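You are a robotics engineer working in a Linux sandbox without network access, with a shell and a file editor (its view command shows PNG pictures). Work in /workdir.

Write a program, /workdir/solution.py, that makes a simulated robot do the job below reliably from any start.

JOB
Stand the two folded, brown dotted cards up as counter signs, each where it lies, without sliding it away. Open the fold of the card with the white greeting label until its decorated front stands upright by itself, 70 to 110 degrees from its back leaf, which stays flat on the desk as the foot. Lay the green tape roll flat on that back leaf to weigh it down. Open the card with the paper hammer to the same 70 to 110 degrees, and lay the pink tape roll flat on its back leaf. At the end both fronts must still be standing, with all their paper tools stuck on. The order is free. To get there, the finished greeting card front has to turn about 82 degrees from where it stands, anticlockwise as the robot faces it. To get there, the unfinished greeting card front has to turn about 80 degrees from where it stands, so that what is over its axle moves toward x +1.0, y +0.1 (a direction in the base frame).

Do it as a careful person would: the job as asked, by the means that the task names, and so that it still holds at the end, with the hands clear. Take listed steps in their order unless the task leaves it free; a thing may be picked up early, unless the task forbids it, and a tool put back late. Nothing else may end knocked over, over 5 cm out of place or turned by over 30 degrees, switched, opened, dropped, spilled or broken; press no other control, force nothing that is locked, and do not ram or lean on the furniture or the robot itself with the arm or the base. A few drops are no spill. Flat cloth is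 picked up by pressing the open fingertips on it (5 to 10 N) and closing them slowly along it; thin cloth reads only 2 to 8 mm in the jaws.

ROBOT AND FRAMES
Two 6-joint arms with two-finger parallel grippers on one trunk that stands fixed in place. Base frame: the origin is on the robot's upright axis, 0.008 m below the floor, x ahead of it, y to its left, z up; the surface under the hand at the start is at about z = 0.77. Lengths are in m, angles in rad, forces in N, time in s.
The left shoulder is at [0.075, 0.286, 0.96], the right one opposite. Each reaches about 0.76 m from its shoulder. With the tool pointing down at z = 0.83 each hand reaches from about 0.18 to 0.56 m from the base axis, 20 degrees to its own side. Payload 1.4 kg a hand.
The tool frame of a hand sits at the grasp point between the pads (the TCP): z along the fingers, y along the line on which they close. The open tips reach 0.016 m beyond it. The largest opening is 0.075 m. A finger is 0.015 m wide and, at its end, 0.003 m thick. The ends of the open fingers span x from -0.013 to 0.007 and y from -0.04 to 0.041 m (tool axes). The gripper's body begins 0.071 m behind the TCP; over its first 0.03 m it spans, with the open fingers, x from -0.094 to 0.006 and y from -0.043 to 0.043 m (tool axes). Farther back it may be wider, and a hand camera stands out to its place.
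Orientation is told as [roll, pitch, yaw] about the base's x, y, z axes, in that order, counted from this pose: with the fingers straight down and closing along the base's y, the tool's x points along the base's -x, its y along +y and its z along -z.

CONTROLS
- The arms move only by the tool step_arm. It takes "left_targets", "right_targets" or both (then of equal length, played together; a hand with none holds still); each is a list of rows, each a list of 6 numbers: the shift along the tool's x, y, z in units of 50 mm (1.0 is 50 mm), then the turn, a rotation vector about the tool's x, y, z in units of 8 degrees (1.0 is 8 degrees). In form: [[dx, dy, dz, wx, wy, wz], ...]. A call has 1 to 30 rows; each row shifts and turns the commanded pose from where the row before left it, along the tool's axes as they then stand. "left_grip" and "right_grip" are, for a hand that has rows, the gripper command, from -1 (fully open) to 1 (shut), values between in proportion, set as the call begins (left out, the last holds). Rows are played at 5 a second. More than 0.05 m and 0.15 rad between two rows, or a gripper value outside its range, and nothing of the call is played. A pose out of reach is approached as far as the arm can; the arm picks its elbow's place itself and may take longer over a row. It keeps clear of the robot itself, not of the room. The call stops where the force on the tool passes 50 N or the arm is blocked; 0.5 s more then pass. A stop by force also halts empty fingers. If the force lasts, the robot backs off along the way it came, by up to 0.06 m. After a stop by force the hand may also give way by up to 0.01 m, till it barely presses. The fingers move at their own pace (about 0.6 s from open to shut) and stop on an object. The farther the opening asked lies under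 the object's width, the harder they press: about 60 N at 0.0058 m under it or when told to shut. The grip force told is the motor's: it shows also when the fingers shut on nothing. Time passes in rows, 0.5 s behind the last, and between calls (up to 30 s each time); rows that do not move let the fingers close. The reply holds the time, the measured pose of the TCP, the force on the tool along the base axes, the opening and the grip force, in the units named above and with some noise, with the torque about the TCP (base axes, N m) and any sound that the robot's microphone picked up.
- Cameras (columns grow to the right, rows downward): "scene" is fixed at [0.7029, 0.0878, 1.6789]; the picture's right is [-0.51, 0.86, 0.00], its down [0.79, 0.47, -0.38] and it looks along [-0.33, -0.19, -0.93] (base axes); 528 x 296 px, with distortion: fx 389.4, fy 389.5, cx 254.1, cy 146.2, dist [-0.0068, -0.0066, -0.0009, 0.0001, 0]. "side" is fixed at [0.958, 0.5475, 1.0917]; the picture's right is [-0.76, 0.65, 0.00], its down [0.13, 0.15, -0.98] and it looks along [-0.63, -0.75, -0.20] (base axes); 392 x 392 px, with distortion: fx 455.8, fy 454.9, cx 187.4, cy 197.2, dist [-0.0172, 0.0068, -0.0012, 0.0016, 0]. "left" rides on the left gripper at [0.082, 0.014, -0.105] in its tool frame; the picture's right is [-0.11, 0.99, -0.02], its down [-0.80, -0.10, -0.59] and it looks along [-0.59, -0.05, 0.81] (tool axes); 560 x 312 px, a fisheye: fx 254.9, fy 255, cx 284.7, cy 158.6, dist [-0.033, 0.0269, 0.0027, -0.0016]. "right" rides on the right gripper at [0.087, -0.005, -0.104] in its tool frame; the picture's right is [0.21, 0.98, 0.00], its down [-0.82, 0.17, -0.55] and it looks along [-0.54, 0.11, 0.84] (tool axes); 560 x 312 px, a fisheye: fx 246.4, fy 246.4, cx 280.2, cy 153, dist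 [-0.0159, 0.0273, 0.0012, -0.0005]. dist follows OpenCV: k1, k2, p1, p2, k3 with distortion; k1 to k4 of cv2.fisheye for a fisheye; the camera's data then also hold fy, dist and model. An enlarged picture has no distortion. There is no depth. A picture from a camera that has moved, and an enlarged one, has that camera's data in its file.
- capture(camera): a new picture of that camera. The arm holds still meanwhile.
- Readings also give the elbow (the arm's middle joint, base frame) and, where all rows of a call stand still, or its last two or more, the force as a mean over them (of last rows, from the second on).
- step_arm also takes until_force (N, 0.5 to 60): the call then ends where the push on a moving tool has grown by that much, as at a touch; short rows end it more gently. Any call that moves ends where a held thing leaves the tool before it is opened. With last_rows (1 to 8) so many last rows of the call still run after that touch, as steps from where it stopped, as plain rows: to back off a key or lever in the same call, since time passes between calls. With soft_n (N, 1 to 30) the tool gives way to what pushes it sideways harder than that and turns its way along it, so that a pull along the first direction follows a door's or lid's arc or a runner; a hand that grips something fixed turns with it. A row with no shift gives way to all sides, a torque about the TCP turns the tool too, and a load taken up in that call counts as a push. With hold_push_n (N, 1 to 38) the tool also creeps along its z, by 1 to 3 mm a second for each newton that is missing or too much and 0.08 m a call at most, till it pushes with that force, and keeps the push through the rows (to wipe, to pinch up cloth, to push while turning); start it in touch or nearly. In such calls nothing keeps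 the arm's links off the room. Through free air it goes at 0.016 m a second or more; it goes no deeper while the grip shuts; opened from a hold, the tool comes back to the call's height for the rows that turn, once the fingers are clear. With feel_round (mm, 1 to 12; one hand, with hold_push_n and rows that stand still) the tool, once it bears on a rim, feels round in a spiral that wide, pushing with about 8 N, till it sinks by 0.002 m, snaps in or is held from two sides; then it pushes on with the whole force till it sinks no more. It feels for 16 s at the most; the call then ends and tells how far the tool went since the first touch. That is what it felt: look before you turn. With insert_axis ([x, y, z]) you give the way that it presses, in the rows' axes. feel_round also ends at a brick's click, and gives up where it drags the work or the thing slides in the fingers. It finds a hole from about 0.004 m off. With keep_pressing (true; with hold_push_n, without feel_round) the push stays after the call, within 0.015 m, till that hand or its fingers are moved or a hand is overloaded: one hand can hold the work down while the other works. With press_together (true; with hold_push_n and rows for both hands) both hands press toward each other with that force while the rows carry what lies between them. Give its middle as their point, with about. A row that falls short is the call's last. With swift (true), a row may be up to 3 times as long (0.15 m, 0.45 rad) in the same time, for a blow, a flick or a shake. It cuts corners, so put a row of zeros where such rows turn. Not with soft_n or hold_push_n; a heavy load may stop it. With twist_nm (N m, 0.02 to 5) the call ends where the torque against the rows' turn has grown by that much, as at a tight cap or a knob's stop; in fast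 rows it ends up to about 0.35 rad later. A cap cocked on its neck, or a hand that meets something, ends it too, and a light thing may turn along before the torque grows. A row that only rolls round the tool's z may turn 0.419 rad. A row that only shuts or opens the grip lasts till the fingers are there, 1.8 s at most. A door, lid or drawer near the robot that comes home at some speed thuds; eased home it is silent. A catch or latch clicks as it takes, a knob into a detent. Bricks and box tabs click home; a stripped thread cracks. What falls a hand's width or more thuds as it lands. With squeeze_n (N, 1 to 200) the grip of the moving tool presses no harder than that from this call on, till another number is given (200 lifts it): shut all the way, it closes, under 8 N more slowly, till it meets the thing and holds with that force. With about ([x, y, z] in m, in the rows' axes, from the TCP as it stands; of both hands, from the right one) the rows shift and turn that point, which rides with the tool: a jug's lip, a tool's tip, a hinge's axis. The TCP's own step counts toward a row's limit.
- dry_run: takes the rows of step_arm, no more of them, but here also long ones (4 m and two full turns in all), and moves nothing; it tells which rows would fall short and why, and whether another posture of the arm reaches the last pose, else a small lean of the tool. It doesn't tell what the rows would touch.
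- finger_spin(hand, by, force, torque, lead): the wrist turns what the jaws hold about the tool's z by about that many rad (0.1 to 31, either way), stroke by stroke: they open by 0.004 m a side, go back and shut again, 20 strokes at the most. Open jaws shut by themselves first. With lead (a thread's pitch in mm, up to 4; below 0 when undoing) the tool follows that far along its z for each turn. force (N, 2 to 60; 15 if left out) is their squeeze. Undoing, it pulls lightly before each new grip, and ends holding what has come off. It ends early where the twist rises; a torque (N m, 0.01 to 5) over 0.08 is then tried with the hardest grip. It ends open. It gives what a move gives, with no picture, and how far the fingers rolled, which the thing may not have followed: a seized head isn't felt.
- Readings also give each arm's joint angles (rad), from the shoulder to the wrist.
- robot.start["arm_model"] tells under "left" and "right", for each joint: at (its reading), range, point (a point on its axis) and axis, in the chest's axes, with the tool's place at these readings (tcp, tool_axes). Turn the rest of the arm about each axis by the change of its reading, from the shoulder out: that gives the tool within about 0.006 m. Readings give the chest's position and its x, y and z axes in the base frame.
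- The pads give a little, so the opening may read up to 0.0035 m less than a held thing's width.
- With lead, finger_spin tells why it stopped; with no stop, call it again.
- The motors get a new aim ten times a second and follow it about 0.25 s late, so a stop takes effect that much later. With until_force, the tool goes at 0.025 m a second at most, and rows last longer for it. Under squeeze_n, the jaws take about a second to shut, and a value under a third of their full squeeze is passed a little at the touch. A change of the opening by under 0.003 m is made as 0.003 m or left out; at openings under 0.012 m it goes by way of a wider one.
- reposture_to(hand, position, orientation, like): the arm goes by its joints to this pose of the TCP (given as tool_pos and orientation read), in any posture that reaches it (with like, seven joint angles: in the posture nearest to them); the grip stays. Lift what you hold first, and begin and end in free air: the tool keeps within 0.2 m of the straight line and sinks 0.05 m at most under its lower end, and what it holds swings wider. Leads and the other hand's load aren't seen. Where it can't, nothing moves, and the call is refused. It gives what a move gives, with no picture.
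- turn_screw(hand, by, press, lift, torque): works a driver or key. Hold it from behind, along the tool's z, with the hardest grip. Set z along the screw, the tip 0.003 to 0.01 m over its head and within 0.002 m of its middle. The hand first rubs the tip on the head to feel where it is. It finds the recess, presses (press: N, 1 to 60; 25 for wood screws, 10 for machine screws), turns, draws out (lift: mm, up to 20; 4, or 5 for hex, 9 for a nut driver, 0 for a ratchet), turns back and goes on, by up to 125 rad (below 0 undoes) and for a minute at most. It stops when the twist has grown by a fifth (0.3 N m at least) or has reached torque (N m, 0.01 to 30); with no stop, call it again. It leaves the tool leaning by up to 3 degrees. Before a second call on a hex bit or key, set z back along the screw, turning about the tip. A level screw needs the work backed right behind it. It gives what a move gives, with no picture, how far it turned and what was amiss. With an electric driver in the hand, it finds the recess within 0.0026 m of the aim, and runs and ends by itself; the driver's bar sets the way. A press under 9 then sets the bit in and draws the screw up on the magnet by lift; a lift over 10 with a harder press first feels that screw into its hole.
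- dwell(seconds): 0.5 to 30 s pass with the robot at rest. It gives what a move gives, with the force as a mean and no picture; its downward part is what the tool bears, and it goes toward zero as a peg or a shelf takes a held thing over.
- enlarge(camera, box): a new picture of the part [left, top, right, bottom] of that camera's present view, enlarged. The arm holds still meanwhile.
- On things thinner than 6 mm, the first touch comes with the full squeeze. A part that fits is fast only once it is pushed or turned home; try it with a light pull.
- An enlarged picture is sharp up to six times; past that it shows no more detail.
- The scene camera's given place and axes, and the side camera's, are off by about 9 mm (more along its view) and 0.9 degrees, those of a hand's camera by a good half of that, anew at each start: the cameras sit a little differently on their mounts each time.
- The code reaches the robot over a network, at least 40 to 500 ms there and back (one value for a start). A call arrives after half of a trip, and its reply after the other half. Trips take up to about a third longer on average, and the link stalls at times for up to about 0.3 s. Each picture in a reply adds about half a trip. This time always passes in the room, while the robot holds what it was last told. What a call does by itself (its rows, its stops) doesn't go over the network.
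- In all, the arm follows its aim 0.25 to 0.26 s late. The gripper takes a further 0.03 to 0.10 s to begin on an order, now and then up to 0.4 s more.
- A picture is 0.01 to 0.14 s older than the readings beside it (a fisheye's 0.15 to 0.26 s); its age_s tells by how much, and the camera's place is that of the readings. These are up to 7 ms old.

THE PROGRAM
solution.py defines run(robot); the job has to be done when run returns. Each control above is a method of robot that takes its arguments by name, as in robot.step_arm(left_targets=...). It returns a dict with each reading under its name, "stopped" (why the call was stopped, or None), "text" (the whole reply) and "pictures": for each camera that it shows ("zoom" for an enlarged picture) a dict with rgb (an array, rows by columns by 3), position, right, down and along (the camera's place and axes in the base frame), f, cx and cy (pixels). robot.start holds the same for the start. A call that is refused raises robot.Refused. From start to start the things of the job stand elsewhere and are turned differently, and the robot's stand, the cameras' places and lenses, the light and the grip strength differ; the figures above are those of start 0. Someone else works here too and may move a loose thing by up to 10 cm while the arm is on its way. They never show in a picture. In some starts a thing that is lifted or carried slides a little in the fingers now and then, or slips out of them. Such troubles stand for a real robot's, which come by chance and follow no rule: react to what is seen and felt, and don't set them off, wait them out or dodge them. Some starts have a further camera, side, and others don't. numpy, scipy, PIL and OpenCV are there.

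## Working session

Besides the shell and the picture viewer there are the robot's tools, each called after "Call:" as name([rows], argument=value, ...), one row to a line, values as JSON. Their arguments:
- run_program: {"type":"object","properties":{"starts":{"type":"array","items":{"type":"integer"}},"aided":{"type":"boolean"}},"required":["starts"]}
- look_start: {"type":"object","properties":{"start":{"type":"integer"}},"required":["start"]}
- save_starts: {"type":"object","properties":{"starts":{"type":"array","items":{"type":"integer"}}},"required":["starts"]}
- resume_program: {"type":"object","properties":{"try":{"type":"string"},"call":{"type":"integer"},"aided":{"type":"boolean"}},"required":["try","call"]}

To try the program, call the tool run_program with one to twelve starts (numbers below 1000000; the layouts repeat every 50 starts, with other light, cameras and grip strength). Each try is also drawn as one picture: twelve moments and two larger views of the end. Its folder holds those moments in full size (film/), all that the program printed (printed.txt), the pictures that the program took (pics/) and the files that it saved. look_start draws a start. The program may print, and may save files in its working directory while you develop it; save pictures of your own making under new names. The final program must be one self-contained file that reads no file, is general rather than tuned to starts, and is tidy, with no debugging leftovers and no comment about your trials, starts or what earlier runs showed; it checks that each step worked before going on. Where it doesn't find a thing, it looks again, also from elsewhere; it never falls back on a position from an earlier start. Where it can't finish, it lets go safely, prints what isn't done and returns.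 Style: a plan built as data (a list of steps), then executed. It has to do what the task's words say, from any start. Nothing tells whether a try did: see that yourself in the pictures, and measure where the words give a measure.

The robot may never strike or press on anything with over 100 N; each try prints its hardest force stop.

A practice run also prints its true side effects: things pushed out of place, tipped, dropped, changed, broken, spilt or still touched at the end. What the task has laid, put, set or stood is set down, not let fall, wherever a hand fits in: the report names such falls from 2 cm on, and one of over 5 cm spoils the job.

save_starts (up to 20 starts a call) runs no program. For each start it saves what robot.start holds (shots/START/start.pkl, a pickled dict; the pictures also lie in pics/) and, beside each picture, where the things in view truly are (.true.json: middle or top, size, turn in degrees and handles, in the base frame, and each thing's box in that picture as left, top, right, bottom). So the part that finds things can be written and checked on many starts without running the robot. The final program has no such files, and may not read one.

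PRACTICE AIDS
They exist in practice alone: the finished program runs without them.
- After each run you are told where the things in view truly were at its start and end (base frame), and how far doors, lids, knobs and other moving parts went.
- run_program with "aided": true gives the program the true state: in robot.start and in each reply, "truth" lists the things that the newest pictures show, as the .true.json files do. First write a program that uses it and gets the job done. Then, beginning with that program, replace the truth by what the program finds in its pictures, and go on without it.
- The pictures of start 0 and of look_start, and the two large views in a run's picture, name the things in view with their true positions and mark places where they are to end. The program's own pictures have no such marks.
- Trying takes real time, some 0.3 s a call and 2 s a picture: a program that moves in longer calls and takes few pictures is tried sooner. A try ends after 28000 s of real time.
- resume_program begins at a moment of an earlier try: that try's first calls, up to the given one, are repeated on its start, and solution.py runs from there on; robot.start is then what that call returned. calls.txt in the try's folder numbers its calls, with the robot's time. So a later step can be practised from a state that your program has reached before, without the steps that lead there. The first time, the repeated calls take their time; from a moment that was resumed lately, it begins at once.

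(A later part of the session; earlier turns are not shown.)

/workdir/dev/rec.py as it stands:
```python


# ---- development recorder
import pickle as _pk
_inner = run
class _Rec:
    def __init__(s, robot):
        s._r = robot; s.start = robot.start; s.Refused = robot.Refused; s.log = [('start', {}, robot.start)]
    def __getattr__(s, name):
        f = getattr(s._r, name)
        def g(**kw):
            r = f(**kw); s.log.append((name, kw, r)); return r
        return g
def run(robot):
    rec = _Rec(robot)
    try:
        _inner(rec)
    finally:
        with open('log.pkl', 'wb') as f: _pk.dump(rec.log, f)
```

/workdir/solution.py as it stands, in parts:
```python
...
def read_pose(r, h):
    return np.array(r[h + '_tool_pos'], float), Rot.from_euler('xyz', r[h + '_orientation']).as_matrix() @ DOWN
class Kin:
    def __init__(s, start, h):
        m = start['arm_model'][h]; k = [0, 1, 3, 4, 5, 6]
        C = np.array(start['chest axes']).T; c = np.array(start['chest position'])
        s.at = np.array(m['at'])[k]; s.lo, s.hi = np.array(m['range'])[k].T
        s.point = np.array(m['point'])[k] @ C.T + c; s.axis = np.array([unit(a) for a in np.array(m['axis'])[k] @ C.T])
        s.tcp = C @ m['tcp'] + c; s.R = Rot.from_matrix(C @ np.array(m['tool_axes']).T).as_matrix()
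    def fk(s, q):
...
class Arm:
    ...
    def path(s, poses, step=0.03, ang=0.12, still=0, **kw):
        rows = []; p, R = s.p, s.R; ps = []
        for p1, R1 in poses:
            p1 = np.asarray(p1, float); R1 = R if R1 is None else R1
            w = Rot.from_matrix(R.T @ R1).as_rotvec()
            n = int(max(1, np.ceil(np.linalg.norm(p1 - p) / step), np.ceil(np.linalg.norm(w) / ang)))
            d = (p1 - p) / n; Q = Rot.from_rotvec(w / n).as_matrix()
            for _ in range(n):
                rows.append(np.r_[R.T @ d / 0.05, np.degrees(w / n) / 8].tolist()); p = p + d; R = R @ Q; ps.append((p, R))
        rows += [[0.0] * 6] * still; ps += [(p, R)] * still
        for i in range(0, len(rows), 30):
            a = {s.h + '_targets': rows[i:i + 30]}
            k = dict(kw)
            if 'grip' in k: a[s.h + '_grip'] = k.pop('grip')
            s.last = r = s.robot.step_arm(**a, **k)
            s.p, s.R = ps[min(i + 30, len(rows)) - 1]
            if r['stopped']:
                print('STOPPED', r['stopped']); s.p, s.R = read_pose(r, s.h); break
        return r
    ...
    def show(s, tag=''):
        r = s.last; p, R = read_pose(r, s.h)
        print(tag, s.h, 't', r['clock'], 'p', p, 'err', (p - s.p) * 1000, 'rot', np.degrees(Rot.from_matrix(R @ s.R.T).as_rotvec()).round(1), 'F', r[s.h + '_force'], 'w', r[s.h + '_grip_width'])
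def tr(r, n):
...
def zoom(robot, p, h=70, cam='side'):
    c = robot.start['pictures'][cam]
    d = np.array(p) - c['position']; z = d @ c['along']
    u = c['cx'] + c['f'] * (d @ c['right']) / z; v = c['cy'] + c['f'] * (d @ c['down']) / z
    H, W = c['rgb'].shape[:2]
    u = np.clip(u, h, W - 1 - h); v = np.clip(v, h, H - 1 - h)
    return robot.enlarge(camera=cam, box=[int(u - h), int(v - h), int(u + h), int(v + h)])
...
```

View /workdir/m.png

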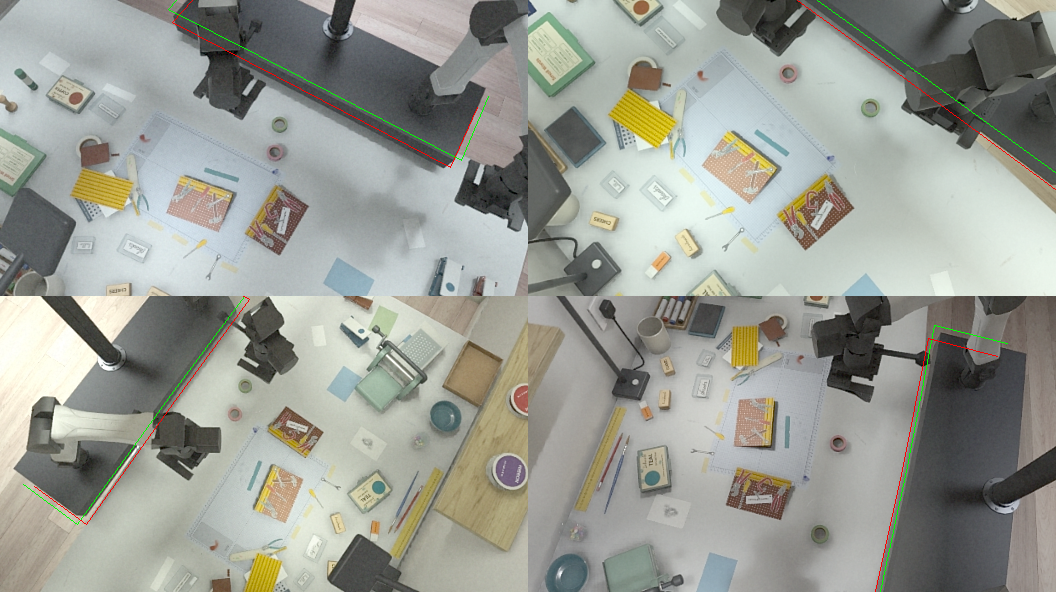

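```bash
cd /workdir; cat > main.py <<'E'
"""Stand two folded cards up as counter signs and weigh their feet down with tape rolls.

A fingertip first lifts a card's front a little. The shut jaws then go into the fold, one finger
pins the foot and the other pushes the front upright as the jaws open. The places of the things
and the errors of the arms' readings are estimated together from outlines in the hand pictures.
"""
from itertools import product

import cv2
import numpy as np
from scipy.spatial.transform import Rotation

PLAN = [
    ('survey',),
    ('stand', 'hammer card'),
    ('stand', 'label card'),
    ('weigh', 'label card', 'green roll'),
    ('weigh', 'hammer card', 'pink roll'),
]
ATTEMPTS = {'survey': 2, 'stand': 8, 'weigh': 7}

UP = np.array([0.0, 0.0, 1.0])
TOOL_DOWN = np.diag([-1.0, 1.0, -1.0])
OPEN = 0.075                 # widest opening of the jaws
TIP = 0.016                  # fingertips beyond the TCP
CELL = 0.002                 # cell of a top view
CARRY = 0.028                # gap under a carried roll
TRUNK = (0.16, 0.46, 0.86)   # front, half width and top of the arms' platform
LAG_FORTH = np.radians([0.25, 0.70, 0.75, 0.35, 0.40, 0.45])   # how far the joints trail their command
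LAG_BACK = np.radians([0.25, 0.85, 0.25, 0.65, 0.30, 0.40])


class Mishap(Exception):
    """A step did not go as intended."""


# ---------------------------------------------------------------- geometry

def unit(v):
    return np.asarray(v, float) / np.linalg.norm(v)


def ramp(v, zero, one):
    return np.clip((v - zero) / (one - zero), 0, 1)


def rotation(vector):
    return cv2.Rodrigues(np.array(vector, float))[0]


def rotation_vector(matrix):
    return cv2.Rodrigues(matrix)[0].ravel()


def turn(axis, degrees):
    return rotation(np.multiply(axis, np.radians(degrees)))


def heading(degrees):
    return turn(UP, degrees)[:, 0]


def bearing(v):
    return np.degrees(np.arctan2(v[1], v[0]))


def attitude(azimuth, tilt, roll=0):
    """Tool axes: fingers tilted from straight down toward an azimuth, then rolled about themselves."""
    return turn(UP, azimuth) @ turn([0, 1, 0], -tilt) @ TOOL_DOWN @ turn(UP, roll)


def box(xs, ys, zs):
    return np.array(list(product(xs, ys, zs)))


def span(low, high, step):
    return np.linspace(low, high, int(np.ceil(abs(high - low) / step)) + 1)


def finger_section(z):
    """Far edge (tool x) and thickness of a finger at tool z."""
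    at = [-0.054, -0.04, -0.022, TIP]
    return np.interp(z, at, [-0.094, -0.058, -0.04, -0.006]), np.interp(z, at, [0.027, 0.017, 0.009, 0.003])


def hand_parts(width):
    """Convex pieces of the gripper as points in the tool frame."""
    parts = [box(span(-0.094, 0.006, 0.012), span(-0.043, 0.043, 0.012), (-0.068, -0.084, -0.1))]
    for side, (front, back) in product((-1, 1), ((TIP, -0.022), (-0.022, -0.04), (-0.04, -0.066))):
        slices = []
        for z in span(front, back, 0.005):
            far, thick = finger_section(z)
            slices.append(box(span(far, 0.006, 0.008), (side * width / 2, side * (width / 2 + thick)), (z,)))
        parts.append(np.vstack(slices))
    return parts


# ---------------------------------------------------------------- pictures

class Picture:
    """A white-balanced picture with its lens and its camera's pose."""

    def __init__(self, data):
        rgb = np.asarray(data['rgb'], np.float32)
        level = rgb.min(-1)
        self.rgb = rgb * (150 / np.maximum(np.median(rgb[level >= np.percentile(level, 55)], axis=0), 1))
        axes = Rotation.from_matrix(np.array([data['right'], data['down'], data['along']]).T).as_matrix()
        self.pose = np.array(data['position'], float), axes
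        self.focal = np.array([data['f'], data.get('fy', data['f'])])
        self.centre = np.array([data['cx'], data['cy']])
        self.dist = list(data.get('dist', [])) + [0.0] * 4
        self.fisheye = data.get('model') == 'fisheye'
        self.hidden = np.zeros(level.shape, np.uint8)

    def project(self, points, pose=None):
        position, axes = pose or self.pose
        local, k = (points - position) @ axes, self.dist
        if self.fisheye:
            radius = np.hypot(local[..., :1], local[..., 1:2]) + 1e-12
            angle = np.minimum(np.arctan2(radius, local[..., 2:]), 1.6)
            xy = local[..., :2] / radius * angle * np.polyval([k[3], k[2], k[1], k[0], 1], angle ** 2)
        else:
            xy = local[..., :2] / np.maximum(local[..., 2:], 1e-3)
            xy = xy * np.polyval([k[1], k[0], 1], np.minimum((xy ** 2).sum(-1, keepdims=True), 1.5))
        return xy * self.focal + self.centre

    def hide(self, parts, pose):
        for part in parts:
            hull = cv2.convexHull(self.project(part, pose).round().astype(np.int32))
            cv2.fillConvexPoly(self.hidden, hull, 1)
        self.hidden = cv2.dilate(self.hidden, np.ones((9, 9), np.uint8))

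    def shows(self, pixels):
        inner = np.clip(pixels, 3, np.array(self.hidden.shape[::-1]) - 4)
        shown = (inner == pixels).all(-1) & (self.hidden[inner[..., 1].astype(int), inner[..., 0].astype(int)] == 0)
        return shown & (np.linalg.norm((pixels - self.centre) / self.focal, axis=-1) < 1.03)

    def sample(self, pixels):
        return cv2.remap(self.rgb, pixels.astype(np.float32), None, cv2.INTER_LINEAR, borderMode=cv2.BORDER_REPLICATE)

    def top_view(self, middle, half, z):
        """A level grid of places, and how strongly each shows the job's colours."""
        steps = np.arange(-half, half, CELL)
        places = np.stack(np.broadcast_arrays(middle[0] + steps[:, None], middle[1] + steps, z), -1)
        pixels = self.project(places)
        hue, sat, value = np.moveaxis(cv2.cvtColor(self.sample(pixels), cv2.COLOR_RGB2HSV), -1, 0)
        sat = sat * value / (value + 10) * self.shows(pixels)

        def band(mid, half_width):
            return ramp(np.abs((hue - mid + 180) % 360 - 180), half_width + 5, half_width - 5)

        return places, {'yellow': band(47, 14) * ramp(sat, 0.3, 0.55), 'brown': band(8, 25) * ramp(sat, 0.15, 0.35),
                        'pink': band(350, 22) * ramp(sat, 0.12, 0.27), 'green': band(95, 35) * ramp(sat, 0.12, 0.27),
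                        'any': ramp(sat, 0.18, 0.35)}

    def find_edges(self, pixels, colours, reach):
        """Search across an outline (points, points along, points inside) for where its colour ends."""
        along = pixels[1] - pixels[0]
        along /= np.linalg.norm(along, axis=1, keepdims=True) + 1e-9
        normal = along[:, ::-1] * [1, -1]
        inward = ((pixels[2] - pixels[0]) * normal).sum(1)
        normal *= -np.sign(inward)[:, None]
        steps = np.arange(-reach - 2.5, reach + 2.6, 0.5)
        line = pixels[0][:, None] + normal[:, None] * steps[:, None]
        profile = np.mean([self.sample(line + along[:, None] * k) for k in range(-2, 3)], axis=0)
        strength = np.zeros(profile.shape[:2])
        for colour in set(colours):
            strength[colours == colour] = tint(profile[colours == colour], colour)
        i = np.arange(4, len(steps) - 4)
        slope = np.linalg.norm(profile[:, i + 1] - profile[:, i - 1], axis=-1) / (profile.mean((1, 2))[:, None] + 20)
        fades = ramp(np.maximum(strength[:, i - 2], strength[:, i - 4]) - strength[:, i + 4], 0.02, 0.15)
        score = (np.sqrt(slope) * fades * np.exp(-0.5 * (steps[i] / reach) ** 2))[:, 1:-1]
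        score *= (slope[:, 1:-1] >= slope[:, :-2]) & (slope[:, 1:-1] >= slope[:, 2:])
        best = score.argmax(1)
        before, peak, after = (slope[np.arange(len(best)), best + k] for k in range(3))
        offset = steps[i][best + 1] + 0.25 * np.clip((after - before) / (2 * peak - before - after + 1e-9), -1, 1)
        return pixels[0] + normal * offset[:, None], normal, (score.max(1) > 0.08) & (np.abs(inward) > 0.15)


def tint(rgb, colour):
    r, g, b = np.moveaxis(rgb, -1, 0)
    more, less = {'brown': (r, b), 'yellow': (g, b), 'pink': (r, g), 'green': (g, (r + b) / 2)}[colour]
    return (more - less) / (more + less + 20)


def mean_over(field, mask):
    return cv2.filter2D(np.float32(field), -1, np.float32(mask / mask.sum()), borderType=cv2.BORDER_CONSTANT)


def peaks(score, least, apart):
    """Up to three cells of a score map that stand out, the best first."""
    score, found = score.copy(), []
    while len(found) < 3 and score.max() > least:
        row, column = np.unravel_index(score.argmax(), score.shape)
        found.append((row, column))
        cv2.circle(score, (int(column), int(row)), int(apart / CELL), -9, -1)
    return found


# ---------------------------------------------------------------- estimate

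class Estimate:
    """Named blocks of unknowns with one joint covariance."""

    def __init__(self):
        self.mean, self.cov, self.index = np.zeros(0), np.zeros((0, 0)), {}

    def __getitem__(self, key):
        return self.mean[self.index[key]]

    def reset(self, key, mean, sigma):
        if key not in self.index:
            self.index[key] = len(self.mean) + np.arange(len(sigma))
            self.mean, self.cov = np.pad(self.mean, (0, len(sigma))), np.pad(self.cov, (0, len(sigma)))
        i = self.index[key]
        self.cov[i] = self.cov[:, i] = 0
        self.mean[i], self.cov[i, i] = mean, np.square(sigma)

    def sigma(self, key):
        return np.sqrt(self.cov.diagonal()[self.index[key]])

    def loosened(self, key, sigma):
        cov, i = self.cov.copy(), self.index[key][:len(sigma)]
        cov[i, i] += np.square(sigma)
        return cov

    def expect(self, key, mean, sigma):
        """The block's first values have changed to about these."""
        self.mean[self.index[key][:len(mean)]] = mean
        self.cov = self.loosened(key, sigma)

    def fade(self, key, keep, sigma):
        """Partly forget a block that wanders about zero."""
        i = self.index[key]
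        self.mean[i] *= keep
        self.cov[i] *= keep
        self.cov[:, i] *= keep
        self.cov[i, i] += (1 - keep ** 2) * np.square(sigma)

    def improve(self, x, cov, keys, residual, noise, outlier):
        """One robust Gauss-Newton step from x. Gives new values and covariance, and changes nothing."""
        i = np.concatenate([self.index[key] for key in keys])
        error = residual(x)
        jacobian = np.array([residual(x + step) - error for step in 1e-5 * np.eye(len(x))[i]]).T / 1e-5
        weighted = jacobian.T / (noise ** 2 * (1 + (error / outlier) ** 2))
        gain = cov[:, i] @ np.linalg.solve(np.eye(len(i)) + weighted @ jacobian @ cov[np.ix_(i, i)], weighted)
        after = cov - gain @ jacobian @ cov[i]
        return self.mean + gain @ (jacobian @ (x - self.mean)[i] - error), (after + after.T) / 2


# ---------------------------------------------------------------- things

class Thing:
    def __init__(self, estimate):
        self.estimate, self.known = estimate, False
        estimate.reset(self, self.USUAL, self.UNKNOWN)

    @property
    def values(self):
        return self.estimate[self]

    @property
    def desk(self):
        return self.estimate['desk'][0]


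class Card(Thing):
    """Values: x and y of the fold's middle, yaw from the free edge to the fold, opening, length, depth."""
    USUAL = [0, 0, 0, 0.16, 0.149, 0.105]
    UNKNOWN = [0.05, 0.05, 0.3, 0.3, 0.003, 0.002]
    MOVED = UNKNOWN[:4]
    NUDGED = [0.0015, 0.0015, 0.01, 0.005]

    @property
    def yaw(self):
        return np.degrees(self.values[2])

    @property
    def opening(self):
        return np.degrees(self.values[3])

    @property
    def depth(self):
        return self.values[5]

    @property
    def middle(self):
        return self.at(0, self.depth / 2)

    def at(self, along, out, degrees=0):
        """The point so far along the fold and out from it, on a leaf opened by so many degrees."""
        values = np.r_[self.values[:3], np.radians(degrees), 1, 1]
        return self.points(values, self.desk, np.array([along, out, 1]))

    @staticmethod
    def points(values, desk, spots):
        """spots: share of the length from the middle, share of the depth, 0 for the foot or 1 for the front."""
        x, y, yaw, opening, length, depth = values
        inward, left = np.array([np.cos(yaw), np.sin(yaw), 0]), np.array([-np.sin(yaw), np.cos(yaw), 0])
        out = UP * np.sin(spots[..., 2:] * opening) - inward * np.cos(spots[..., 2:] * opening)
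        return [x, y, desk] + spots[..., :1] * length * left + spots[..., 1:2] * depth * out

    @classmethod
    def on_leaf(cls, values, desk, leaf, points):
        """Points as distances along the fold, out from it and above the leaf."""
        origin, left, out = cls.points(np.r_[values[:4], 1, 1], desk, np.array([[0, 0, 0], [1, 0, 0], [0, 1, leaf]]))
        left, out = left - origin, out - origin
        return (points - origin) @ np.array([left, out, np.cross(left, out)]).T

    def distance(self, points):
        length, depth = self.values[4:]
        local = np.abs(self.on_leaf(self.values, self.desk, 1, points) - [0, depth / 2, 0])
        return np.linalg.norm(np.maximum(local - [length / 2, depth / 2, 0], 0), axis=-1).min()

    def outline(self, values, desk, eye):
        """The spots of the rim that the eye sees, with neighbours along and inside, and their colours."""
        shares = np.linspace(0.06, 0.94, 18)
        rows = [[s - 0.5, out, leaf, 0, 1 - 2 * out] for out, leaf in ((1, 0), (1, 1), (0, 1)) for s in shares]
        rows += [[end / 2, s, leaf, -end, 0] for end, leaf in product((-1, 1), (0, 1)) for s in shares[2 - 2 * leaf:]]
        spots, inward = np.hsplit(np.array(rows), [3])
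        source = self.on_leaf(values, desk, 1, eye)
        rim = self.on_leaf(values, desk, 1, self.points(values, desk, spots))
        crossing = (source + (rim - source) * source[2] / (source[2] - rim[:, 2:] + 1e-12))[:, :2] / values[4:]
        outside, front = source[2] > 0, spots[:, 2] > 0
        covered = outside & (np.abs(crossing - [0, 0.5]) < [0.515, 0.53]).all(1)
        seen = np.where(front, outside | (spots[:, 1] > 0), ~covered)
        inward = 0.02 * np.pad(inward, ((0, 0), (0, 1)))
        colours = np.where(front & outside & (spots[:, 1] > 0.86), 'yellow', 'brown')
        return np.stack([spots, spots + np.cross(UP, inward), spots + inward])[:, seen], colours[seen]

    def complete(self, picture, values):
        """The values with the opening at which the front's rim fits the picture best."""
        shares = np.linspace(0.1, 0.9, 14)
        spots = np.array([[[s - 0.5, 1 + gap, 1] for s in shares]
                          + [[end * (0.5 + 0.7 * gap), s, 1] for end in (-1, 1) for s in shares[5:]]
                          for gap in (-0.07, 0.05)])
        trials = [np.r_[values[:3], opening, values[4:]] for opening in np.radians(np.arange(0, 126))]
        pixels = picture.project(np.array([self.points(trial, self.desk, spots) for trial in trials]))
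        inner, outer = (tint(picture.sample(pixels[:, k]), 'brown') for k in (0, 1))
        shown = picture.shows(pixels).all(1)
        score = (ramp(inner - outer, 0, 0.3) * shown).sum(1) / (shown.sum(1) + 6)
        return trials[np.convolve(score, [1, 2, 3, 2, 1], 'same').argmax()]

    def guesses(self, picture, middle, half):
        """Where the picture shows a brown front with its yellow strip or, once opened, a foot's brown rim."""
        length, depth = self.values[4:]
        steps = np.arange(-65, 66) * CELL
        yaws = np.radians(np.arange(-180, 180, 4 if self.known else 6))
        found = []
        for shut in sorted({True, not self.known}, reverse=self.opening < 20):
            places, paint = picture.top_view(middle, half, self.desk + 0.008 * shut)
            scores = []
            for yaw in yaws:
                inward = steps[:, None] * np.cos(yaw) + steps * np.sin(yaw)
                beside = np.abs(steps * np.cos(yaw) - steps[:, None] * np.sin(yaw)) - length / 2
                beyond = np.maximum(np.abs(inward) - depth / 2, beside)
                if shut:
                    strip = inward < -0.31 * depth
                    scores.append(0.5 * mean_over(paint['yellow'], (beyond < 0) & strip)
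                                  + mean_over(paint['brown'], (beyond < 0) & ~strip)
                                  - 0.7 * mean_over(paint['any'], np.abs(beyond - 0.0075) < 0.0065))
                else:
                    off = np.where(inward < 0.005, np.abs(beyond + 0.0015), 1)
                    scores.append(mean_over(paint['brown'], off < 0.0025)
                                  - mean_over(paint['any'], np.abs(off - 0.009) < 0.004))
            scores = np.array(scores)
            for cell in peaks(scores.max(0), 0.55 if shut else 0.1, 0.1 if shut else 0.02):
                yaw = yaws[scores[:, cell[0], cell[1]].argmax()]
                yaw = (yaw - self.values[2] + np.pi) % (2 * np.pi) - np.pi + self.values[2]
                fold = places[cell] + heading(np.degrees(yaw)) * depth / 2
                values = np.r_[fold[:2], yaw, self.USUAL[3], length, depth]
                found.append((places[cell], values if shut else self.complete(picture, values)))
        return found

    def label_contrast(self, picture):
        """How much the whitest label-sized patch of the front outshines the rest."""
        spots = box(np.linspace(-0.4, 0.4, 60), np.linspace(0.08, 0.78, 37), (1,)).reshape(60, 37, 3)
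        white = picture.sample(picture.project(self.points(self.values, self.desk, spots))).min(-1)
        return cv2.blur(white, (7, 20)).max() / (np.median(white) + 5)


class Roll(Thing):
    """Values: x, y, radius, height."""
    USUAL = [0, 0, 0.022, 0.015]
    UNKNOWN = [0.05, 0.05, 0.001, 0.001]
    MOVED = UNKNOWN[:2]
    NUDGED = [0.001, 0.001]

    def __init__(self, estimate, colour):
        super().__init__(estimate)
        self.colour = colour

    @property
    def middle(self):
        return np.r_[self.values[:2], self.desk]

    @staticmethod
    def points(values, desk, spots):
        x, y, radius, height = values
        return [x, y, desk] + spots * [radius, radius, height]

    def distance(self, points):
        local = points - self.middle
        outside = np.stack([np.hypot(local[..., 0], local[..., 1]), local[..., 2]], -1) - self.values[2:]
        return np.linalg.norm(np.maximum(outside, 0), axis=-1).min()

    def outline(self, values, desk, eye):
        """The silhouette: the near half of the lower rim and the far half of the upper one."""
        out = np.array([heading(a) for a in range(0, 360, 10)])
        spots = out + UP * (out[:, :2] @ (eye[:2] - values[:2]) < values[2])[:, None]
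        neighbours = spots + 0.1 * np.cross(UP, out), 0.9 * spots + 0.05 * UP
        return np.stack([spots, *neighbours]), np.full(len(spots), self.colour)

    def complete(self, picture, values):
        return values

    def guesses(self, picture, middle, half):
        """Where the picture shows a ring of the roll's colour."""
        places, paint = picture.top_view(middle, half, self.desk + 0.8 * self.values[3])
        steps = np.arange(-22, 23) * CELL
        radius = np.hypot(steps[:, None], steps) / self.values[2]
        score = (mean_over(paint[self.colour], (radius > 0.68) & (radius < 1))
                 - 0.6 * mean_over(paint[self.colour], radius < 0.36)
                 - mean_over(paint['any'], (radius > 1.36) & (radius < 1.9)))
        return [(places[cell], np.r_[places[cell][:2], self.values[2:]]) for cell in peaks(score, 0.3, 0.04)]


# ---------------------------------------------------------------- arms

class Arm:
    """One arm with its camera. Poses are true ones, as far as the estimate knows the arm's errors."""
    MOUNT = np.repeat([0.005, 0.006], 3)
    ERRORS = np.repeat([0.006, 0.035, 0.01, 0.008, 0.008, 0.003], [1, 5, 6, 3, 2, 3])
    PLAY = np.repeat([0.0008, 0.002], 3)

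    def __init__(self, robot, side, estimate):
        self.robot, self.side, self.estimate = robot, side, estimate
        model = robot.start['arm_model'][side]
        used = np.linalg.norm(model['axis'], axis=1) > 0.5
        chest, axes = np.array(robot.start['chest position']), np.array(robot.start['chest axes'])
        self.rest = np.array(model['at'])[used]
        self.low, self.high = np.array(model['range'])[used].T
        self.pivots = np.array(model['point'])[used] @ axes + chest
        self.axes = np.array([unit(axis) for axis in np.array(model['axis'])[used] @ axes])
        self.tool = model['tcp'] @ axes + chest, Rotation.from_matrix((model['tool_axes'] @ axes).T).as_matrix()
        self.keys = [(side, block) for block in ('mount', 'errors', 'play')]
        for key, sigma in zip(self.keys, (self.MOUNT, self.ERRORS, self.PLAY)):
            estimate.reset(key, 0, sigma)
        self.joints = self.rest
        self.sent = position, tool_axes = self.read(robot.start)
        self.aim = self.last_look = self.joints
        self.way, self.trim = np.zeros(6), np.zeros(6)
        picture = Picture(robot.start['pictures'][side])
        self.mount = tool_axes.T @ (picture.pose[0] - position), tool_axes.T @ picture.pose[1]
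        self.brightest = picture.rgb.mean(-1)
        self.calibrated, self.load = False, None

    def chain(self, joints):
        """Nominal tool pose and Jacobian."""
        spin, shift, pivots, axes = np.eye(3), np.zeros(3), [], []
        for pivot, axis, angle in zip(self.pivots, self.axes, joints - self.rest):
            pivots.append(spin @ pivot + shift)
            axes.append(spin @ axis)
            spin = spin @ rotation(axis * angle)
            shift = pivots[-1] - spin @ pivot
        position = spin @ self.tool[0] + shift
        return position, spin @ self.tool[1], np.hstack([np.cross(axes, position - pivots), axes]).T

    def true_chain(self, joints, x=None):
        """As chain, with the joints' offsets, gain errors and sag, the base's lean and the gears' play."""
        errors, play = ((self.estimate.mean if x is None else x)[self.estimate.index[key]] for key in self.keys[1:])
        bent = joints + errors[:6] + errors[6:12] * (joints - self.rest)
        levers = np.sin(np.cumsum(joints[1:4])) * [1, 1, 0.7]
        bent[1:4] += errors[12:15] * np.cumsum(levers[::-1])[::-1]
        position, axes, jacobian = self.chain(bent)
        lean = rotation([*errors[15:17], 0])
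        position = self.pivots[0] + lean @ (position - self.pivots[0]) + errors[17:] + play[:3]
        return position, rotation(play[3:]) @ lean @ axes, jacobian

    def pose(self, joints=None):
        return self.true_chain(self.joints if joints is None else joints)[:2]

    def camera_on_tool(self, x):
        error = x[self.estimate.index[self.keys[0]]]
        return self.mount[0] + error[:3], rotation(error[3:]) @ self.mount[1]

    def camera(self, x):
        position, axes, _ = self.true_chain(self.joints, x)
        offset, spin = self.camera_on_tool(x)
        return position + axes @ offset, axes @ spin

    def solve(self, chain, pose, joints):
        for _ in range(30):
            position, axes, jacobian = chain(joints)
            error = np.r_[pose[0] - position, rotation_vector(pose[1] @ axes.T)]
            if np.abs(error).max() < 5e-5:
                break
            step = jacobian.T @ np.linalg.solve(jacobian @ jacobian.T + 2e-5 * np.eye(6), error)
            joints = np.clip(joints + step * min(1, 0.5 / np.abs(step).max()), self.low, self.high)
        return joints, np.abs(error).max() < 5e-4

    def facing(self, azimuth):
        """Joints of a raised, drawn-in posture."""
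        swing = np.radians(azimuth - bearing(self.pivots[3] - self.pivots[0]))
        return np.array([self.rest[0] + swing * self.axes[0][2], 0.05, 1.65, 1.35, np.pi / 2, 0])

    def reach(self, poses, joints=None):
        """Joints along straight lines through the poses, or None where the arm cannot follow."""
        if joints is None:
            joints = self.facing(bearing(poses[0][0] - self.pivots[0])) + [0, 0.6, 0, -0.8, 0, 0]
        dense, path = list(poses[:1]), []
        for (start, axes), (end, end_axes) in zip(poses, poses[1:]):
            spin = rotation_vector(end_axes @ axes.T)
            count = int(max(np.linalg.norm(end - start) / 0.02, np.linalg.norm(spin) / 0.15)) + 1
            dense += [(start + (end - start) * s, rotation(spin * s) @ axes) for s in np.arange(1, count + 1) / count]
        for pose in dense:
            joints, reached = self.solve(self.true_chain, pose, joints)
            if not reached or self.leeway(joints) < 0.03:
                return None
            path.append(joints)
        return np.array(path)

    def leeway(self, joints):
        return np.minimum(joints - self.low, self.high - joints).min()

    def body(self, width):
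        """Points on the gripper, wrist and camera in the tool frame."""
        lens, spin = self.camera_on_tool(self.estimate.mean)
        housing = lens - 0.02 * spin[:, 2]
        wrist = [heading(a) * 0.034 + [-0.044, 0, z] for a in range(0, 360, 30) for z in span(-0.1, -0.24, 0.02)]
        return np.vstack([*hand_parts(width), wrist, housing + box(*[(-0.011, 0, 0.011)] * 3) @ spin.T,
                          np.linspace(housing, [-0.01, 0, housing[2]], 10)])

    def read(self, reply):
        axes = Rotation.from_euler('xyz', reply[self.side + '_orientation']).as_matrix() @ TOOL_DOWN
        pose = np.array(reply[self.side + '_tool_pos'], float), axes
        self.joints = self.solve(self.chain, pose, self.joints)[0]
        self.width = reply[self.side + '_grip_width']
        return pose

    def command(self):
        """The pose to command so that the joints, which trail, come to their aim."""
        lag = (LAG_FORTH * (1 + self.way) - LAG_BACK * (1 - self.way)) / 2
        return self.chain(np.clip(self.aim + lag + self.trim, self.low, self.high))[:2]

    def row_to(self, joints):
        self.way = np.clip(self.way + (joints - self.aim) / 0.002, -1, 1)
        self.aim = joints
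        (position, axes), self.sent = self.sent, self.command()
        spin = np.degrees(rotation_vector(axes.T @ self.sent[1]))
        return np.r_[axes.T @ (self.sent[0] - position) / 0.05, spin / 8].tolist()

    def play(self, path, pace=0.028, width=None, touching=False, **options):
        """Move along a path of joints by at most pace metres a row, easing in and out."""
        path = np.vstack([self.aim, *path])
        poses = [self.chain(joints) for joints in path]
        lengths = [max(np.linalg.norm(b[0] - a[0]) / pace, np.linalg.norm(rotation_vector(a[1].T @ b[1])) / 0.1,
                       np.abs(change).max() / 0.12, 1e-6) for a, b, change in zip(poses, poses[1:], np.diff(path, axis=0))]
        marks = np.r_[0, np.cumsum(lengths)]
        shares = np.cumsum([0.5] + [1] * int(marks[-1]) + [0.5, 0.2, 0])
        stations = np.array([np.interp(shares / shares[-1] * marks[-1], marks, joint) for joint in path.T]).T
        if width is not None:
            options[self.side + '_grip'] = float(1 - 2 * width / OPEN)
        for part in np.array_split(stations, (len(stations) + 29) // 30):
            before = self.sent, self.aim
            try:
                reply = self.robot.step_arm(**{self.side + '_targets': [self.row_to(j) for j in part]}, **options)
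            except self.robot.Refused as refusal:
                self.sent, self.aim = before
                raise Mishap(f'a move was refused: {refusal}')
            self.joints = self.aim
            self.read(reply)
            if reply['stopped'] or np.linalg.norm(self.chain(self.aim)[0] - self.chain(self.joints)[0]) > 0.03:
                self.aim, self.trim = self.joints, np.zeros(6)
                self.sent = self.command()
                raise Mishap(reply['stopped'] or 'the arm fell short')
        if not touching:
            self.trim = np.clip(self.trim + 0.7 * np.clip(self.aim - self.joints, -0.015, 0.015), -0.08, 0.08)

    def line(self, poses, pace, **options):
        path = self.reach([self.pose(self.aim), *poses], self.aim)
        if path is None:
            raise Mishap('a pose is out of reach')
        self.play(path, pace, **options)

    def look(self):
        picture = Picture(self.robot.capture(camera=self.side)['pictures'][self.side])
        axes = picture.pose[1] @ self.mount[1].T
        self.joints = self.solve(self.chain, (picture.pose[0] - axes @ self.mount[0], axes), self.joints)[0]
        keep = 0.8 * np.exp(-np.linalg.norm(self.joints - self.last_look))
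        self.estimate.fade(self.keys[2], keep, self.PLAY)
        self.last_look = self.joints
        self.brightest = np.maximum(self.brightest, picture.rgb.mean(-1))
        parts = hand_parts(self.width) + ([] if self.load is None else [self.load])
        picture.hide(parts, self.camera_on_tool(self.estimate.mean))
        picture.pose = self.camera(self.estimate.mean)
        return picture

    def fit_fingertips(self, picture):
        """Place the camera on the tool by the open fingertips, which have stayed dark in all its pictures."""
        tips, pixels = box((0.0055,), (-OPEN / 2 - 0.002, OPEN / 2 + 0.002), (TIP - 0.0005,)), []
        for tip in tips:
            at, base, beside = picture.project(tip + np.array([[0, 0, 0], [0, 0, -0.02], [0, 0.02, 0]]), self.mount)
            across = beside - at
            down = across[::-1] * [1, -1]
            down *= np.sign(down @ (base - at))
            steps = np.linspace(-1.2, 1.2, 321)
            grid = np.float32(at + steps[:, None, None] * down + steps[:, None] * across)
            patch = cv2.remap(self.brightest, grid, None, cv2.INTER_CUBIC, borderMode=cv2.BORDER_REPLICATE)
            dark = patch < np.percentile(patch, [1, 65]) @ [0.55, 0.45]
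            _, blobs, stats, _ = cv2.connectedComponentsWithStats(np.uint8(dark))
            rows, columns = np.nonzero(blobs == 1 + stats[1:, cv2.CC_STAT_AREA].argmax())
            pixels.append(grid[rows.min(), round(columns[rows < rows.min() + 8].mean())])

        def residual(x):
            return (picture.project(tips, self.camera_on_tool(x)) - pixels).ravel()

        x = self.estimate.mean
        for _ in range(3):
            x, cov = self.estimate.improve(x, self.estimate.cov, self.keys[:1], residual, 0.4, np.inf)
        if np.abs(residual(x)).max() < 1.2 and np.linalg.norm(self.camera_on_tool(x)[0] - self.mount[0]) < 0.025:
            self.estimate.mean, self.estimate.cov, self.calibrated = x, cov, True


def lower_fingertip(yaw, roll, width):
    """With the jaws one above the other: the leading corner of the lower finger, in the tool frame."""
    side = np.sign(roll)
    return np.array([-side * 0.005 * np.clip(yaw / 15, -1, 1), -side * (width / 2 + 0.0015), TIP])


def grasp_pose(place, azimuth, tilt, lift=0.0):
    """The pose that has a roll at this place between the fingers, their tips just clear of the desk."""
    axes = attitude(azimuth, tilt)
    return place + UP * (0.0025 + lift) - axes @ [0.0055 * min(1, tilt / 25), 0, TIP], axes


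# ---------------------------------------------------------------- the job

class Job:
    def __init__(self, robot):
        self.robot, self.estimate = robot, Estimate()
        self.estimate.reset('desk', 0.77, [0.02])
        self.arms = [Arm(robot, side, self.estimate) for side in ('right', 'left')]
        self.arm = None
        self.things = {'label card': Card(self.estimate), 'hammer card': Card(self.estimate),
                       'green roll': Roll(self.estimate, 'green'), 'pink roll': Roll(self.estimate, 'pink')}
        self.cards = [thing for thing in self.things.values() if isinstance(thing, Card)]

    @property
    def desk(self):
        return self.estimate['desk'][0]

    # ---- moving

    def clearance(self, arm, path, body, ignore=()):
        """Least gap between the hand and the room along a path. The fingers' ends may come near the desk."""
        points = np.array([position + body @ axes.T for position, axes in map(arm.pose, path)])
        gaps = [points[:, body[:, 2] < -0.04, 2].min() - self.desk,
                np.linalg.norm(np.maximum(np.abs(points) - TRUNK, 0), axis=-1).min() - 0.012]
        return min(gaps + [thing.distance(points) for thing in self.things.values()
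                           if thing.known and thing not in ignore])

    def choose(self, arm, options, poses_for, body, ignore=(), room=0.012):
        """The best of the (cost, *parameters) whose poses the arm can follow, with room and leeway counted in."""
        best, least = None, np.inf
        for cost, *parameters in sorted(options):
            if cost >= least:
                break
            poses = poses_for(*parameters)
            wrists = [position + axes @ arm.tool[1].T @ (arm.pivots[3] - arm.tool[0]) for position, axes in poses]
            if np.linalg.norm(wrists - arm.pivots[0], axis=1).max() > 0.6:
                continue
            path = arm.reach(poses)
            if path is None:
                continue
            gap = self.clearance(arm, path, body, ignore)
            cost += 4 * ramp(gap, room, 0.003) + 2 * ramp(arm.leeway(path), 0.25, 0.03)
            cost += 2 * ramp(path[:, 2].min(), 0.6, 0.15)
            if gap > 0.003 and cost < least:
                best, least = parameters, cost
        return best

    def travel(self, goal, width=OPEN):
        """Go to these joints through free air, by way of higher poses if need be."""
        arm = self.arm
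        body = np.vstack([arm.body(arm.width), *hand_parts(width)])
        need = min(0.02, self.clearance(arm, [arm.aim, goal], body) - 0.002)
        floor = min(self.lowest(arm.aim, body), self.lowest(goal, body), self.desk + 0.03) - 0.002

        def raised(joints, lift):
            position, axes = arm.pose(joints)
            inward = unit((arm.pivots[0] - position) * [1, 1, 0]) * ramp(position[0], 0.3, 0.5)
            return arm.solve(arm.true_chain, (position + lift * (UP + 0.6 * inward), axes), joints)[0]

        routes = [[raised(arm.aim, a), raised(goal, b)] for a, b in sorted(product((0, 0.05, 0.12), repeat=2), key=sum)]
        routes.append([raised(arm.aim, 0.08), arm.facing(bearing(arm.pose(goal)[0] - arm.pivots[0])), raised(goal, 0.08)])
        for route in routes:
            stops = [arm.aim, *route, goal]
            path = np.vstack([np.linspace(a, b, int(np.abs(b - a).max() / 0.06) + 2) for a, b in zip(stops, stops[1:])])
            if self.clearance(arm, path, body) >= need and min(self.lowest(joints, body) for joints in path) >= floor:
                return arm.play(path, width=width)
        raise Mishap('no free way for the hand')

    def lowest(self, joints, body):
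        position, axes = self.arm.pose(joints)
        return position[2] + (body @ axes[2]).min()

    def travel_to(self, pose, width=OPEN):
        path = self.arm.reach([pose])
        if path is None:
            raise Mishap('a pose is out of reach')
        self.travel(path[0], width)

    def park(self):
        self.travel(self.arm.facing(np.sign(self.arm.pivots[0][1]) * 50))

    def use(self, arm):
        """Make this the working arm, with the other one out of its way."""
        if self.arm is not arm:
            self.arm = next(other for other in self.arms if other is not arm)
            self.park()
            self.arm = arm
        if not arm.calibrated and all(card.known for card in self.cards):
            self.calibrate()

    def choose_arm(self, plan_for):
        """Take up the first arm for which there is a plan, and give that plan."""
        for arm in self.arms:
            plan = plan_for(arm)
            if plan is not None:
                self.use(arm)
                return plan
        raise Mishap('neither hand can get there')

    # ---- seeing

    def fit(self, picture, thing, guess, loose):
        """Fit the thing's outline to the picture, starting from a guess. Keeps the result if it is good."""
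        arm, estimate = self.arm, self.estimate
        keys, own, desk = [*arm.keys, thing, 'desk'], estimate.index[thing], estimate.index['desk'][0]
        x, prior = estimate.mean, estimate.loosened(thing, loose)

        def pixels_of(spots, x):
            return picture.project(thing.points(x[own], x[desk], spots), arm.camera(x))

        spots = thing.outline(guess, self.desk, picture.pose[0])[0][0]
        target = picture.project(thing.points(guess, self.desk, spots))
        for _ in range(3):
            x, cov = estimate.improve(x, prior, keys, lambda x: (pixels_of(spots, x) - target).ravel(), 8, np.inf)
        for reach in (9, 7, 5, 3, 2, 2):
            spots, colours = thing.outline(x[own], x[desk], arm.camera(x)[0])
            pixels = pixels_of(spots, x)
            shown = picture.shows(pixels[0])
            if shown.mean() < 0.3:
                return False
            target, normal, found = picture.find_edges(pixels[:, shown], colours[shown], reach)
            if found.mean() < 0.4:
                return False

            def residual(x):
                return ((pixels_of(spots[0][shown], x) - target) * normal).sum(1)[found]

            x, cov = estimate.improve(x, prior, keys, residual, 1.0, reach / 3)
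        matched = (np.abs(residual(x)) < 1.2).sum() / shown.sum()
        surprise = (x - estimate.mean) @ np.linalg.solve(prior, x - estimate.mean)
        if matched < 0.7 or surprise > 40:
            return False
        estimate.mean, estimate.cov, picture.pose = x, cov, arm.camera(x)
        return True

    def guesses(self, picture, thing, middle, half):
        others = [other for other in self.things.values()
                  if other is not thing and other.known and type(other) is type(thing) is Card]
        return [(place, values) for place, values in thing.guesses(picture, middle, half)
                if all(np.linalg.norm(place - other.middle) > 0.09 for other in others)]

    def measure(self, picture, thing, near=None):
        """Update a thing from a hand picture, also if it has moved. Tells whether it was seen."""
        if thing.known:
            if self.fit(picture, thing, thing.complete(picture, thing.values), thing.NUDGED):
                return True
        for _, guess in self.guesses(picture, thing, thing.middle if near is None else near, 0.2):
            if not thing.known:
                self.estimate.reset(thing, guess, thing.UNKNOWN)
            if any(self.fit(picture, thing, guess, loose) for loose in (thing.NUDGED, thing.MOVED)):
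                thing.known = True
                return True
        return False

    def view(self, place, distance=0.27, elevation=55, swing=0, roll=None, card=None):
        """Take a picture of a place from about this distance and direction; of a card, not along its front."""
        arm = self.arm
        radial = bearing(place - arm.pivots[0])
        sight = turn([0, 1, 0], 21)
        rolls = (0, -80, 80) if roll is None else (roll, roll / 2, 0)

        def poses_for(azimuth, height, spin, away):
            axes = attitude(azimuth, 90 - height, spin)
            return [(place - axes[:, 2] * away - axes @ sight @ arm.mount[0], axes @ sight)]

        options, now = [], arm.pose()[1]
        for aside, height, spin, more in product((-40, -20, 0, 20, 40), range(25, 76, 10), set(rolls), (0, 0.05, 0.1)):
            axes = attitude(radial + aside, 90 - height, spin)
            cost = abs(aside - swing) / 40 + abs(height - elevation) / 20 + 10 * more
            cost += np.linalg.norm(rotation_vector(now.T @ axes @ sight)) if roll is None else abs(spin - roll) / 30
            if card:
                across = card.at(0, 1, card.opening + 90) - card.at(0, 0)
                cost += 6 * ramp(abs(across @ axes[:, 2]), 0.45, 0) + 2 * ramp(heading(card.yaw) @ axes[:, 2], 0.3, 0)
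            options.append((cost, radial + aside, height, spin, distance + more))
        best = self.choose(arm, options, poses_for, arm.body(OPEN), room=0.04)
        if best is None:
            raise Mishap('no place to look from')
        self.travel_to(poses_for(*best)[0])
        return arm.look()

    def likely_places(self, thing):
        """Where to look for a thing, and from how far: where it was, where the scene camera has it, all over."""
        if thing.known:
            middle = (thing.middle + thing.at(0, thing.depth / 2, thing.opening)) / 2 if thing in self.cards else thing.middle
            yield from ((middle, 0.28, 55, 0), (middle, 0.36, 45, -20), (middle, 0.32, 65, 20))
        scene = Picture(self.robot.capture(camera='scene')['pictures']['scene'])
        for place, _ in self.guesses(scene, thing, (0.55, 0), 0.44):
            yield place, 0.3, 55, 0
        for x, y in product((0.6, 0.4) if thing in self.cards else (0.27, 0.42, 0.58), (-0.25, 0, 0.25)):
            yield np.array([x, y, self.desk]), 0.36, 55, 0

    def find(self, thing):
        for place, *direction in self.likely_places(thing):
            picture = self.view(place, *direction, card=thing if thing in self.cards and thing.known else None)
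            if self.measure(picture, thing, place):
                return picture
        raise Mishap('a thing is nowhere to be seen')

    def calibrate(self):
        """Learn the working arm's errors from views of the cards in different postures."""
        views = [(0.24, 45, -20, 70), (0.33, 55, 20, 0), (0.24, 35, 0, -70), (0.3, 45, -20, 0), (0.27, 55, 20, 40)]
        count = 0
        for view, card in product(views, self.cards):
            picture = self.view(card.middle, *view, card=card)
            if self.measure(picture, card):
                count += 1
                for other in set(self.cards) - {card}:
                    self.fit(picture, other, other.values, other.NUDGED)
            if count >= 6:
                self.arm.fit_fingertips(picture)
                if self.arm.calibrated:
                    return
        raise Mishap('the hand camera could not be calibrated')

    # ---- survey

    def survey_done(self):
        return self.arm is not None and self.arm.calibrated

    def survey(self):
        self.use(self.arms[0])
        contrast = [card.label_contrast(self.find(card)) for card in self.cards]
        self.things['hammer card'], self.things['label card'] = (self.cards[i] for i in np.argsort(contrast))
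        self.calibrate()
        for thing in self.things.values():
            if not thing.known:
                self.find(thing)

    # ---- standing a card up

    def stand_done(self, card):
        self.find(card)
        return abs(card.opening - 90) < 10

    def stand(self, card):
        if card.opening < 27:
            self.hook(card)
        else:
            self.spread(card)

    def confirm(self, thing):
        """Take a close look just before touching a thing."""
        before = thing.middle
        if not self.measure(self.arm.look(), thing) or np.linalg.norm(thing.middle - before) > 0.012:
            raise Mishap('a thing is not where it was')

    def hook(self, card):
        """Slip the lower fingertip between the leaves and lift the front a little way."""
        def poses_for(along, yaw, tilt, roll):
            slant = np.cos(np.radians(yaw))
            gap = card.depth * np.sin(np.radians(card.opening))
            height = max(0.42 * gap, 0.002)
            inside = np.clip((gap - height - 0.0015) * slant * np.tan(np.radians(tilt)), 0.007, 0.02)
            edge = card.at(along, card.depth, card.opening) - UP * (gap - height)
            ahead = heading(card.yaw + yaw) / slant
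            marks = [(edge + ahead * (inside + forth) - ahead * inside + UP * lift, tilt)
                     for forth, lift in ((-0.05, 0.03), (-0.035, 0.004), (-0.02, 0), (-0.007, 0), (inside, 0))]
            along, out, _ = card.on_leaf(card.values, card.desk, 0, marks[-1][0])
            radius = out / np.cos(np.radians(card.opening))
            marks += [(card.at(along, radius, angle), tilt + 12 * ramp(angle - card.opening, -3, 8))
                      for angle in span(card.opening, 37, 5)]
            marks.append((marks[-1][0] - 0.04 * ahead, marks[-1][1]))
            frames = [(tip, attitude(card.yaw + yaw, lean, roll)) for tip, lean in marks]
            return [(tip - axes @ lower_fingertip(yaw, roll, OPEN), axes) for tip, axes in frames]

        options = [(abs(along) * 60 + (yaw / 25) ** 2 + abs(tilt - 64) / 5, along, yaw, tilt, roll) for along, yaw, tilt, roll
                   in product((0, -0.02, 0.02), range(-50, 51, 10), (64, 59), (90, -90))]
        plan = self.choose_arm(lambda arm: self.choose(arm, options, poses_for, arm.body(OPEN), [card], 0.01))
        self.travel_to(poses_for(*plan)[0])
        for station in (1, 2, 3):
            self.arm.line([poses_for(*plan)[station]], 0.005)
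            self.confirm(card)
        poses = poses_for(*plan)
        self.estimate.expect(card, np.r_[card.values[:3], np.radians(35)], [0.005, 0.005, 0.05, 0.3])
        self.arm.line(poses[4:5], 0.005)
        self.arm.line(poses[5:-1], 0.005)
        self.arm.line(poses[-1:], 0.012)

    def spread(self, card):
        """Go into the fold with shut jaws, pin the foot with the lower finger and open the jaws."""
        def pose_at(along, yaw, tilt, roll, short, width=0.0, lift=0.0, back=0.0):
            axes = attitude(card.yaw + yaw, tilt, roll)
            out = (OPEN + 0.003) * abs(axes[:, 1] @ heading(card.yaw)) - 0.001 + short
            tip = card.at(along, out) + UP * (0.0012 + lift)
            tip -= heading(card.yaw + yaw) * back * (card.depth + 0.025 - out) / np.cos(np.radians(yaw))
            return tip - axes @ lower_fingertip(yaw, roll, width), axes

        def poses_for(*plan):
            return [pose_at(*plan, lift=lift, back=back) for lift, back in ((0.02, 1.1), (0.007, 0.75), (0.006, 0))]

        options = [(abs(along) * 25 + (yaw / 30) ** 2 + abs(tilt - 53) / 10 + short * 60, along, yaw, tilt, roll, short)
                   for along, yaw, tilt, roll, short
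                   in product((0, -0.025, 0.025, -0.05, 0.05), range(-45, 46, 15), (53, 57), (90, -90), (0, 0.015, 0.03))]
        plan = self.choose_arm(lambda arm: self.choose(arm, options, poses_for, arm.body(0), room=0.008))
        self.travel_to(poses_for(*plan)[0], width=0)
        self.arm.line(poses_for(*plan)[1:2], 0.008)
        self.confirm(card)
        self.arm.line(poses_for(*plan)[2:], 0.008)
        self.arm.line([pose_at(*plan, lift=-0.006)], 0.003, touching=True)
        for width in np.linspace(0, OPEN, 6)[1:]:
            self.arm.line([pose_at(*plan, width, -0.006)], 0.006, width=width, touching=True)
        position, axes = self.arm.pose()
        _, out, height = card.on_leaf(card.values, card.desk, 0, position + axes @ [0, np.sign(plan[3]) * 0.04, TIP])
        self.estimate.expect(card, np.r_[card.values[:3], np.arctan2(height, out)], [0.005, 0.005, 0.05, 0.3])
        self.arm.line([pose_at(*plan, OPEN, 0.012)], 0.004)
        self.arm.line([pose_at(*plan, OPEN, 0.02, 1.1)], 0.015)

    # ---- weighing a foot down

    def weigh_done(self, card, roll):
        picture = self.find(card)
        if not (roll.known and np.linalg.norm(roll.middle - card.middle) < 0.1 and self.measure(picture, roll)):
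            self.find(roll)
        along, out, _ = card.on_leaf(card.values, card.desk, 0, roll.middle)
        margin = np.min(card.values[4:] / 2 - np.abs([along, out - card.depth / 2]))
        return margin > roll.values[2] - 0.003

    def loaded_body(self, arm, roll, tilt):
        position, axes = grasp_pose(roll.middle, 0, tilt)
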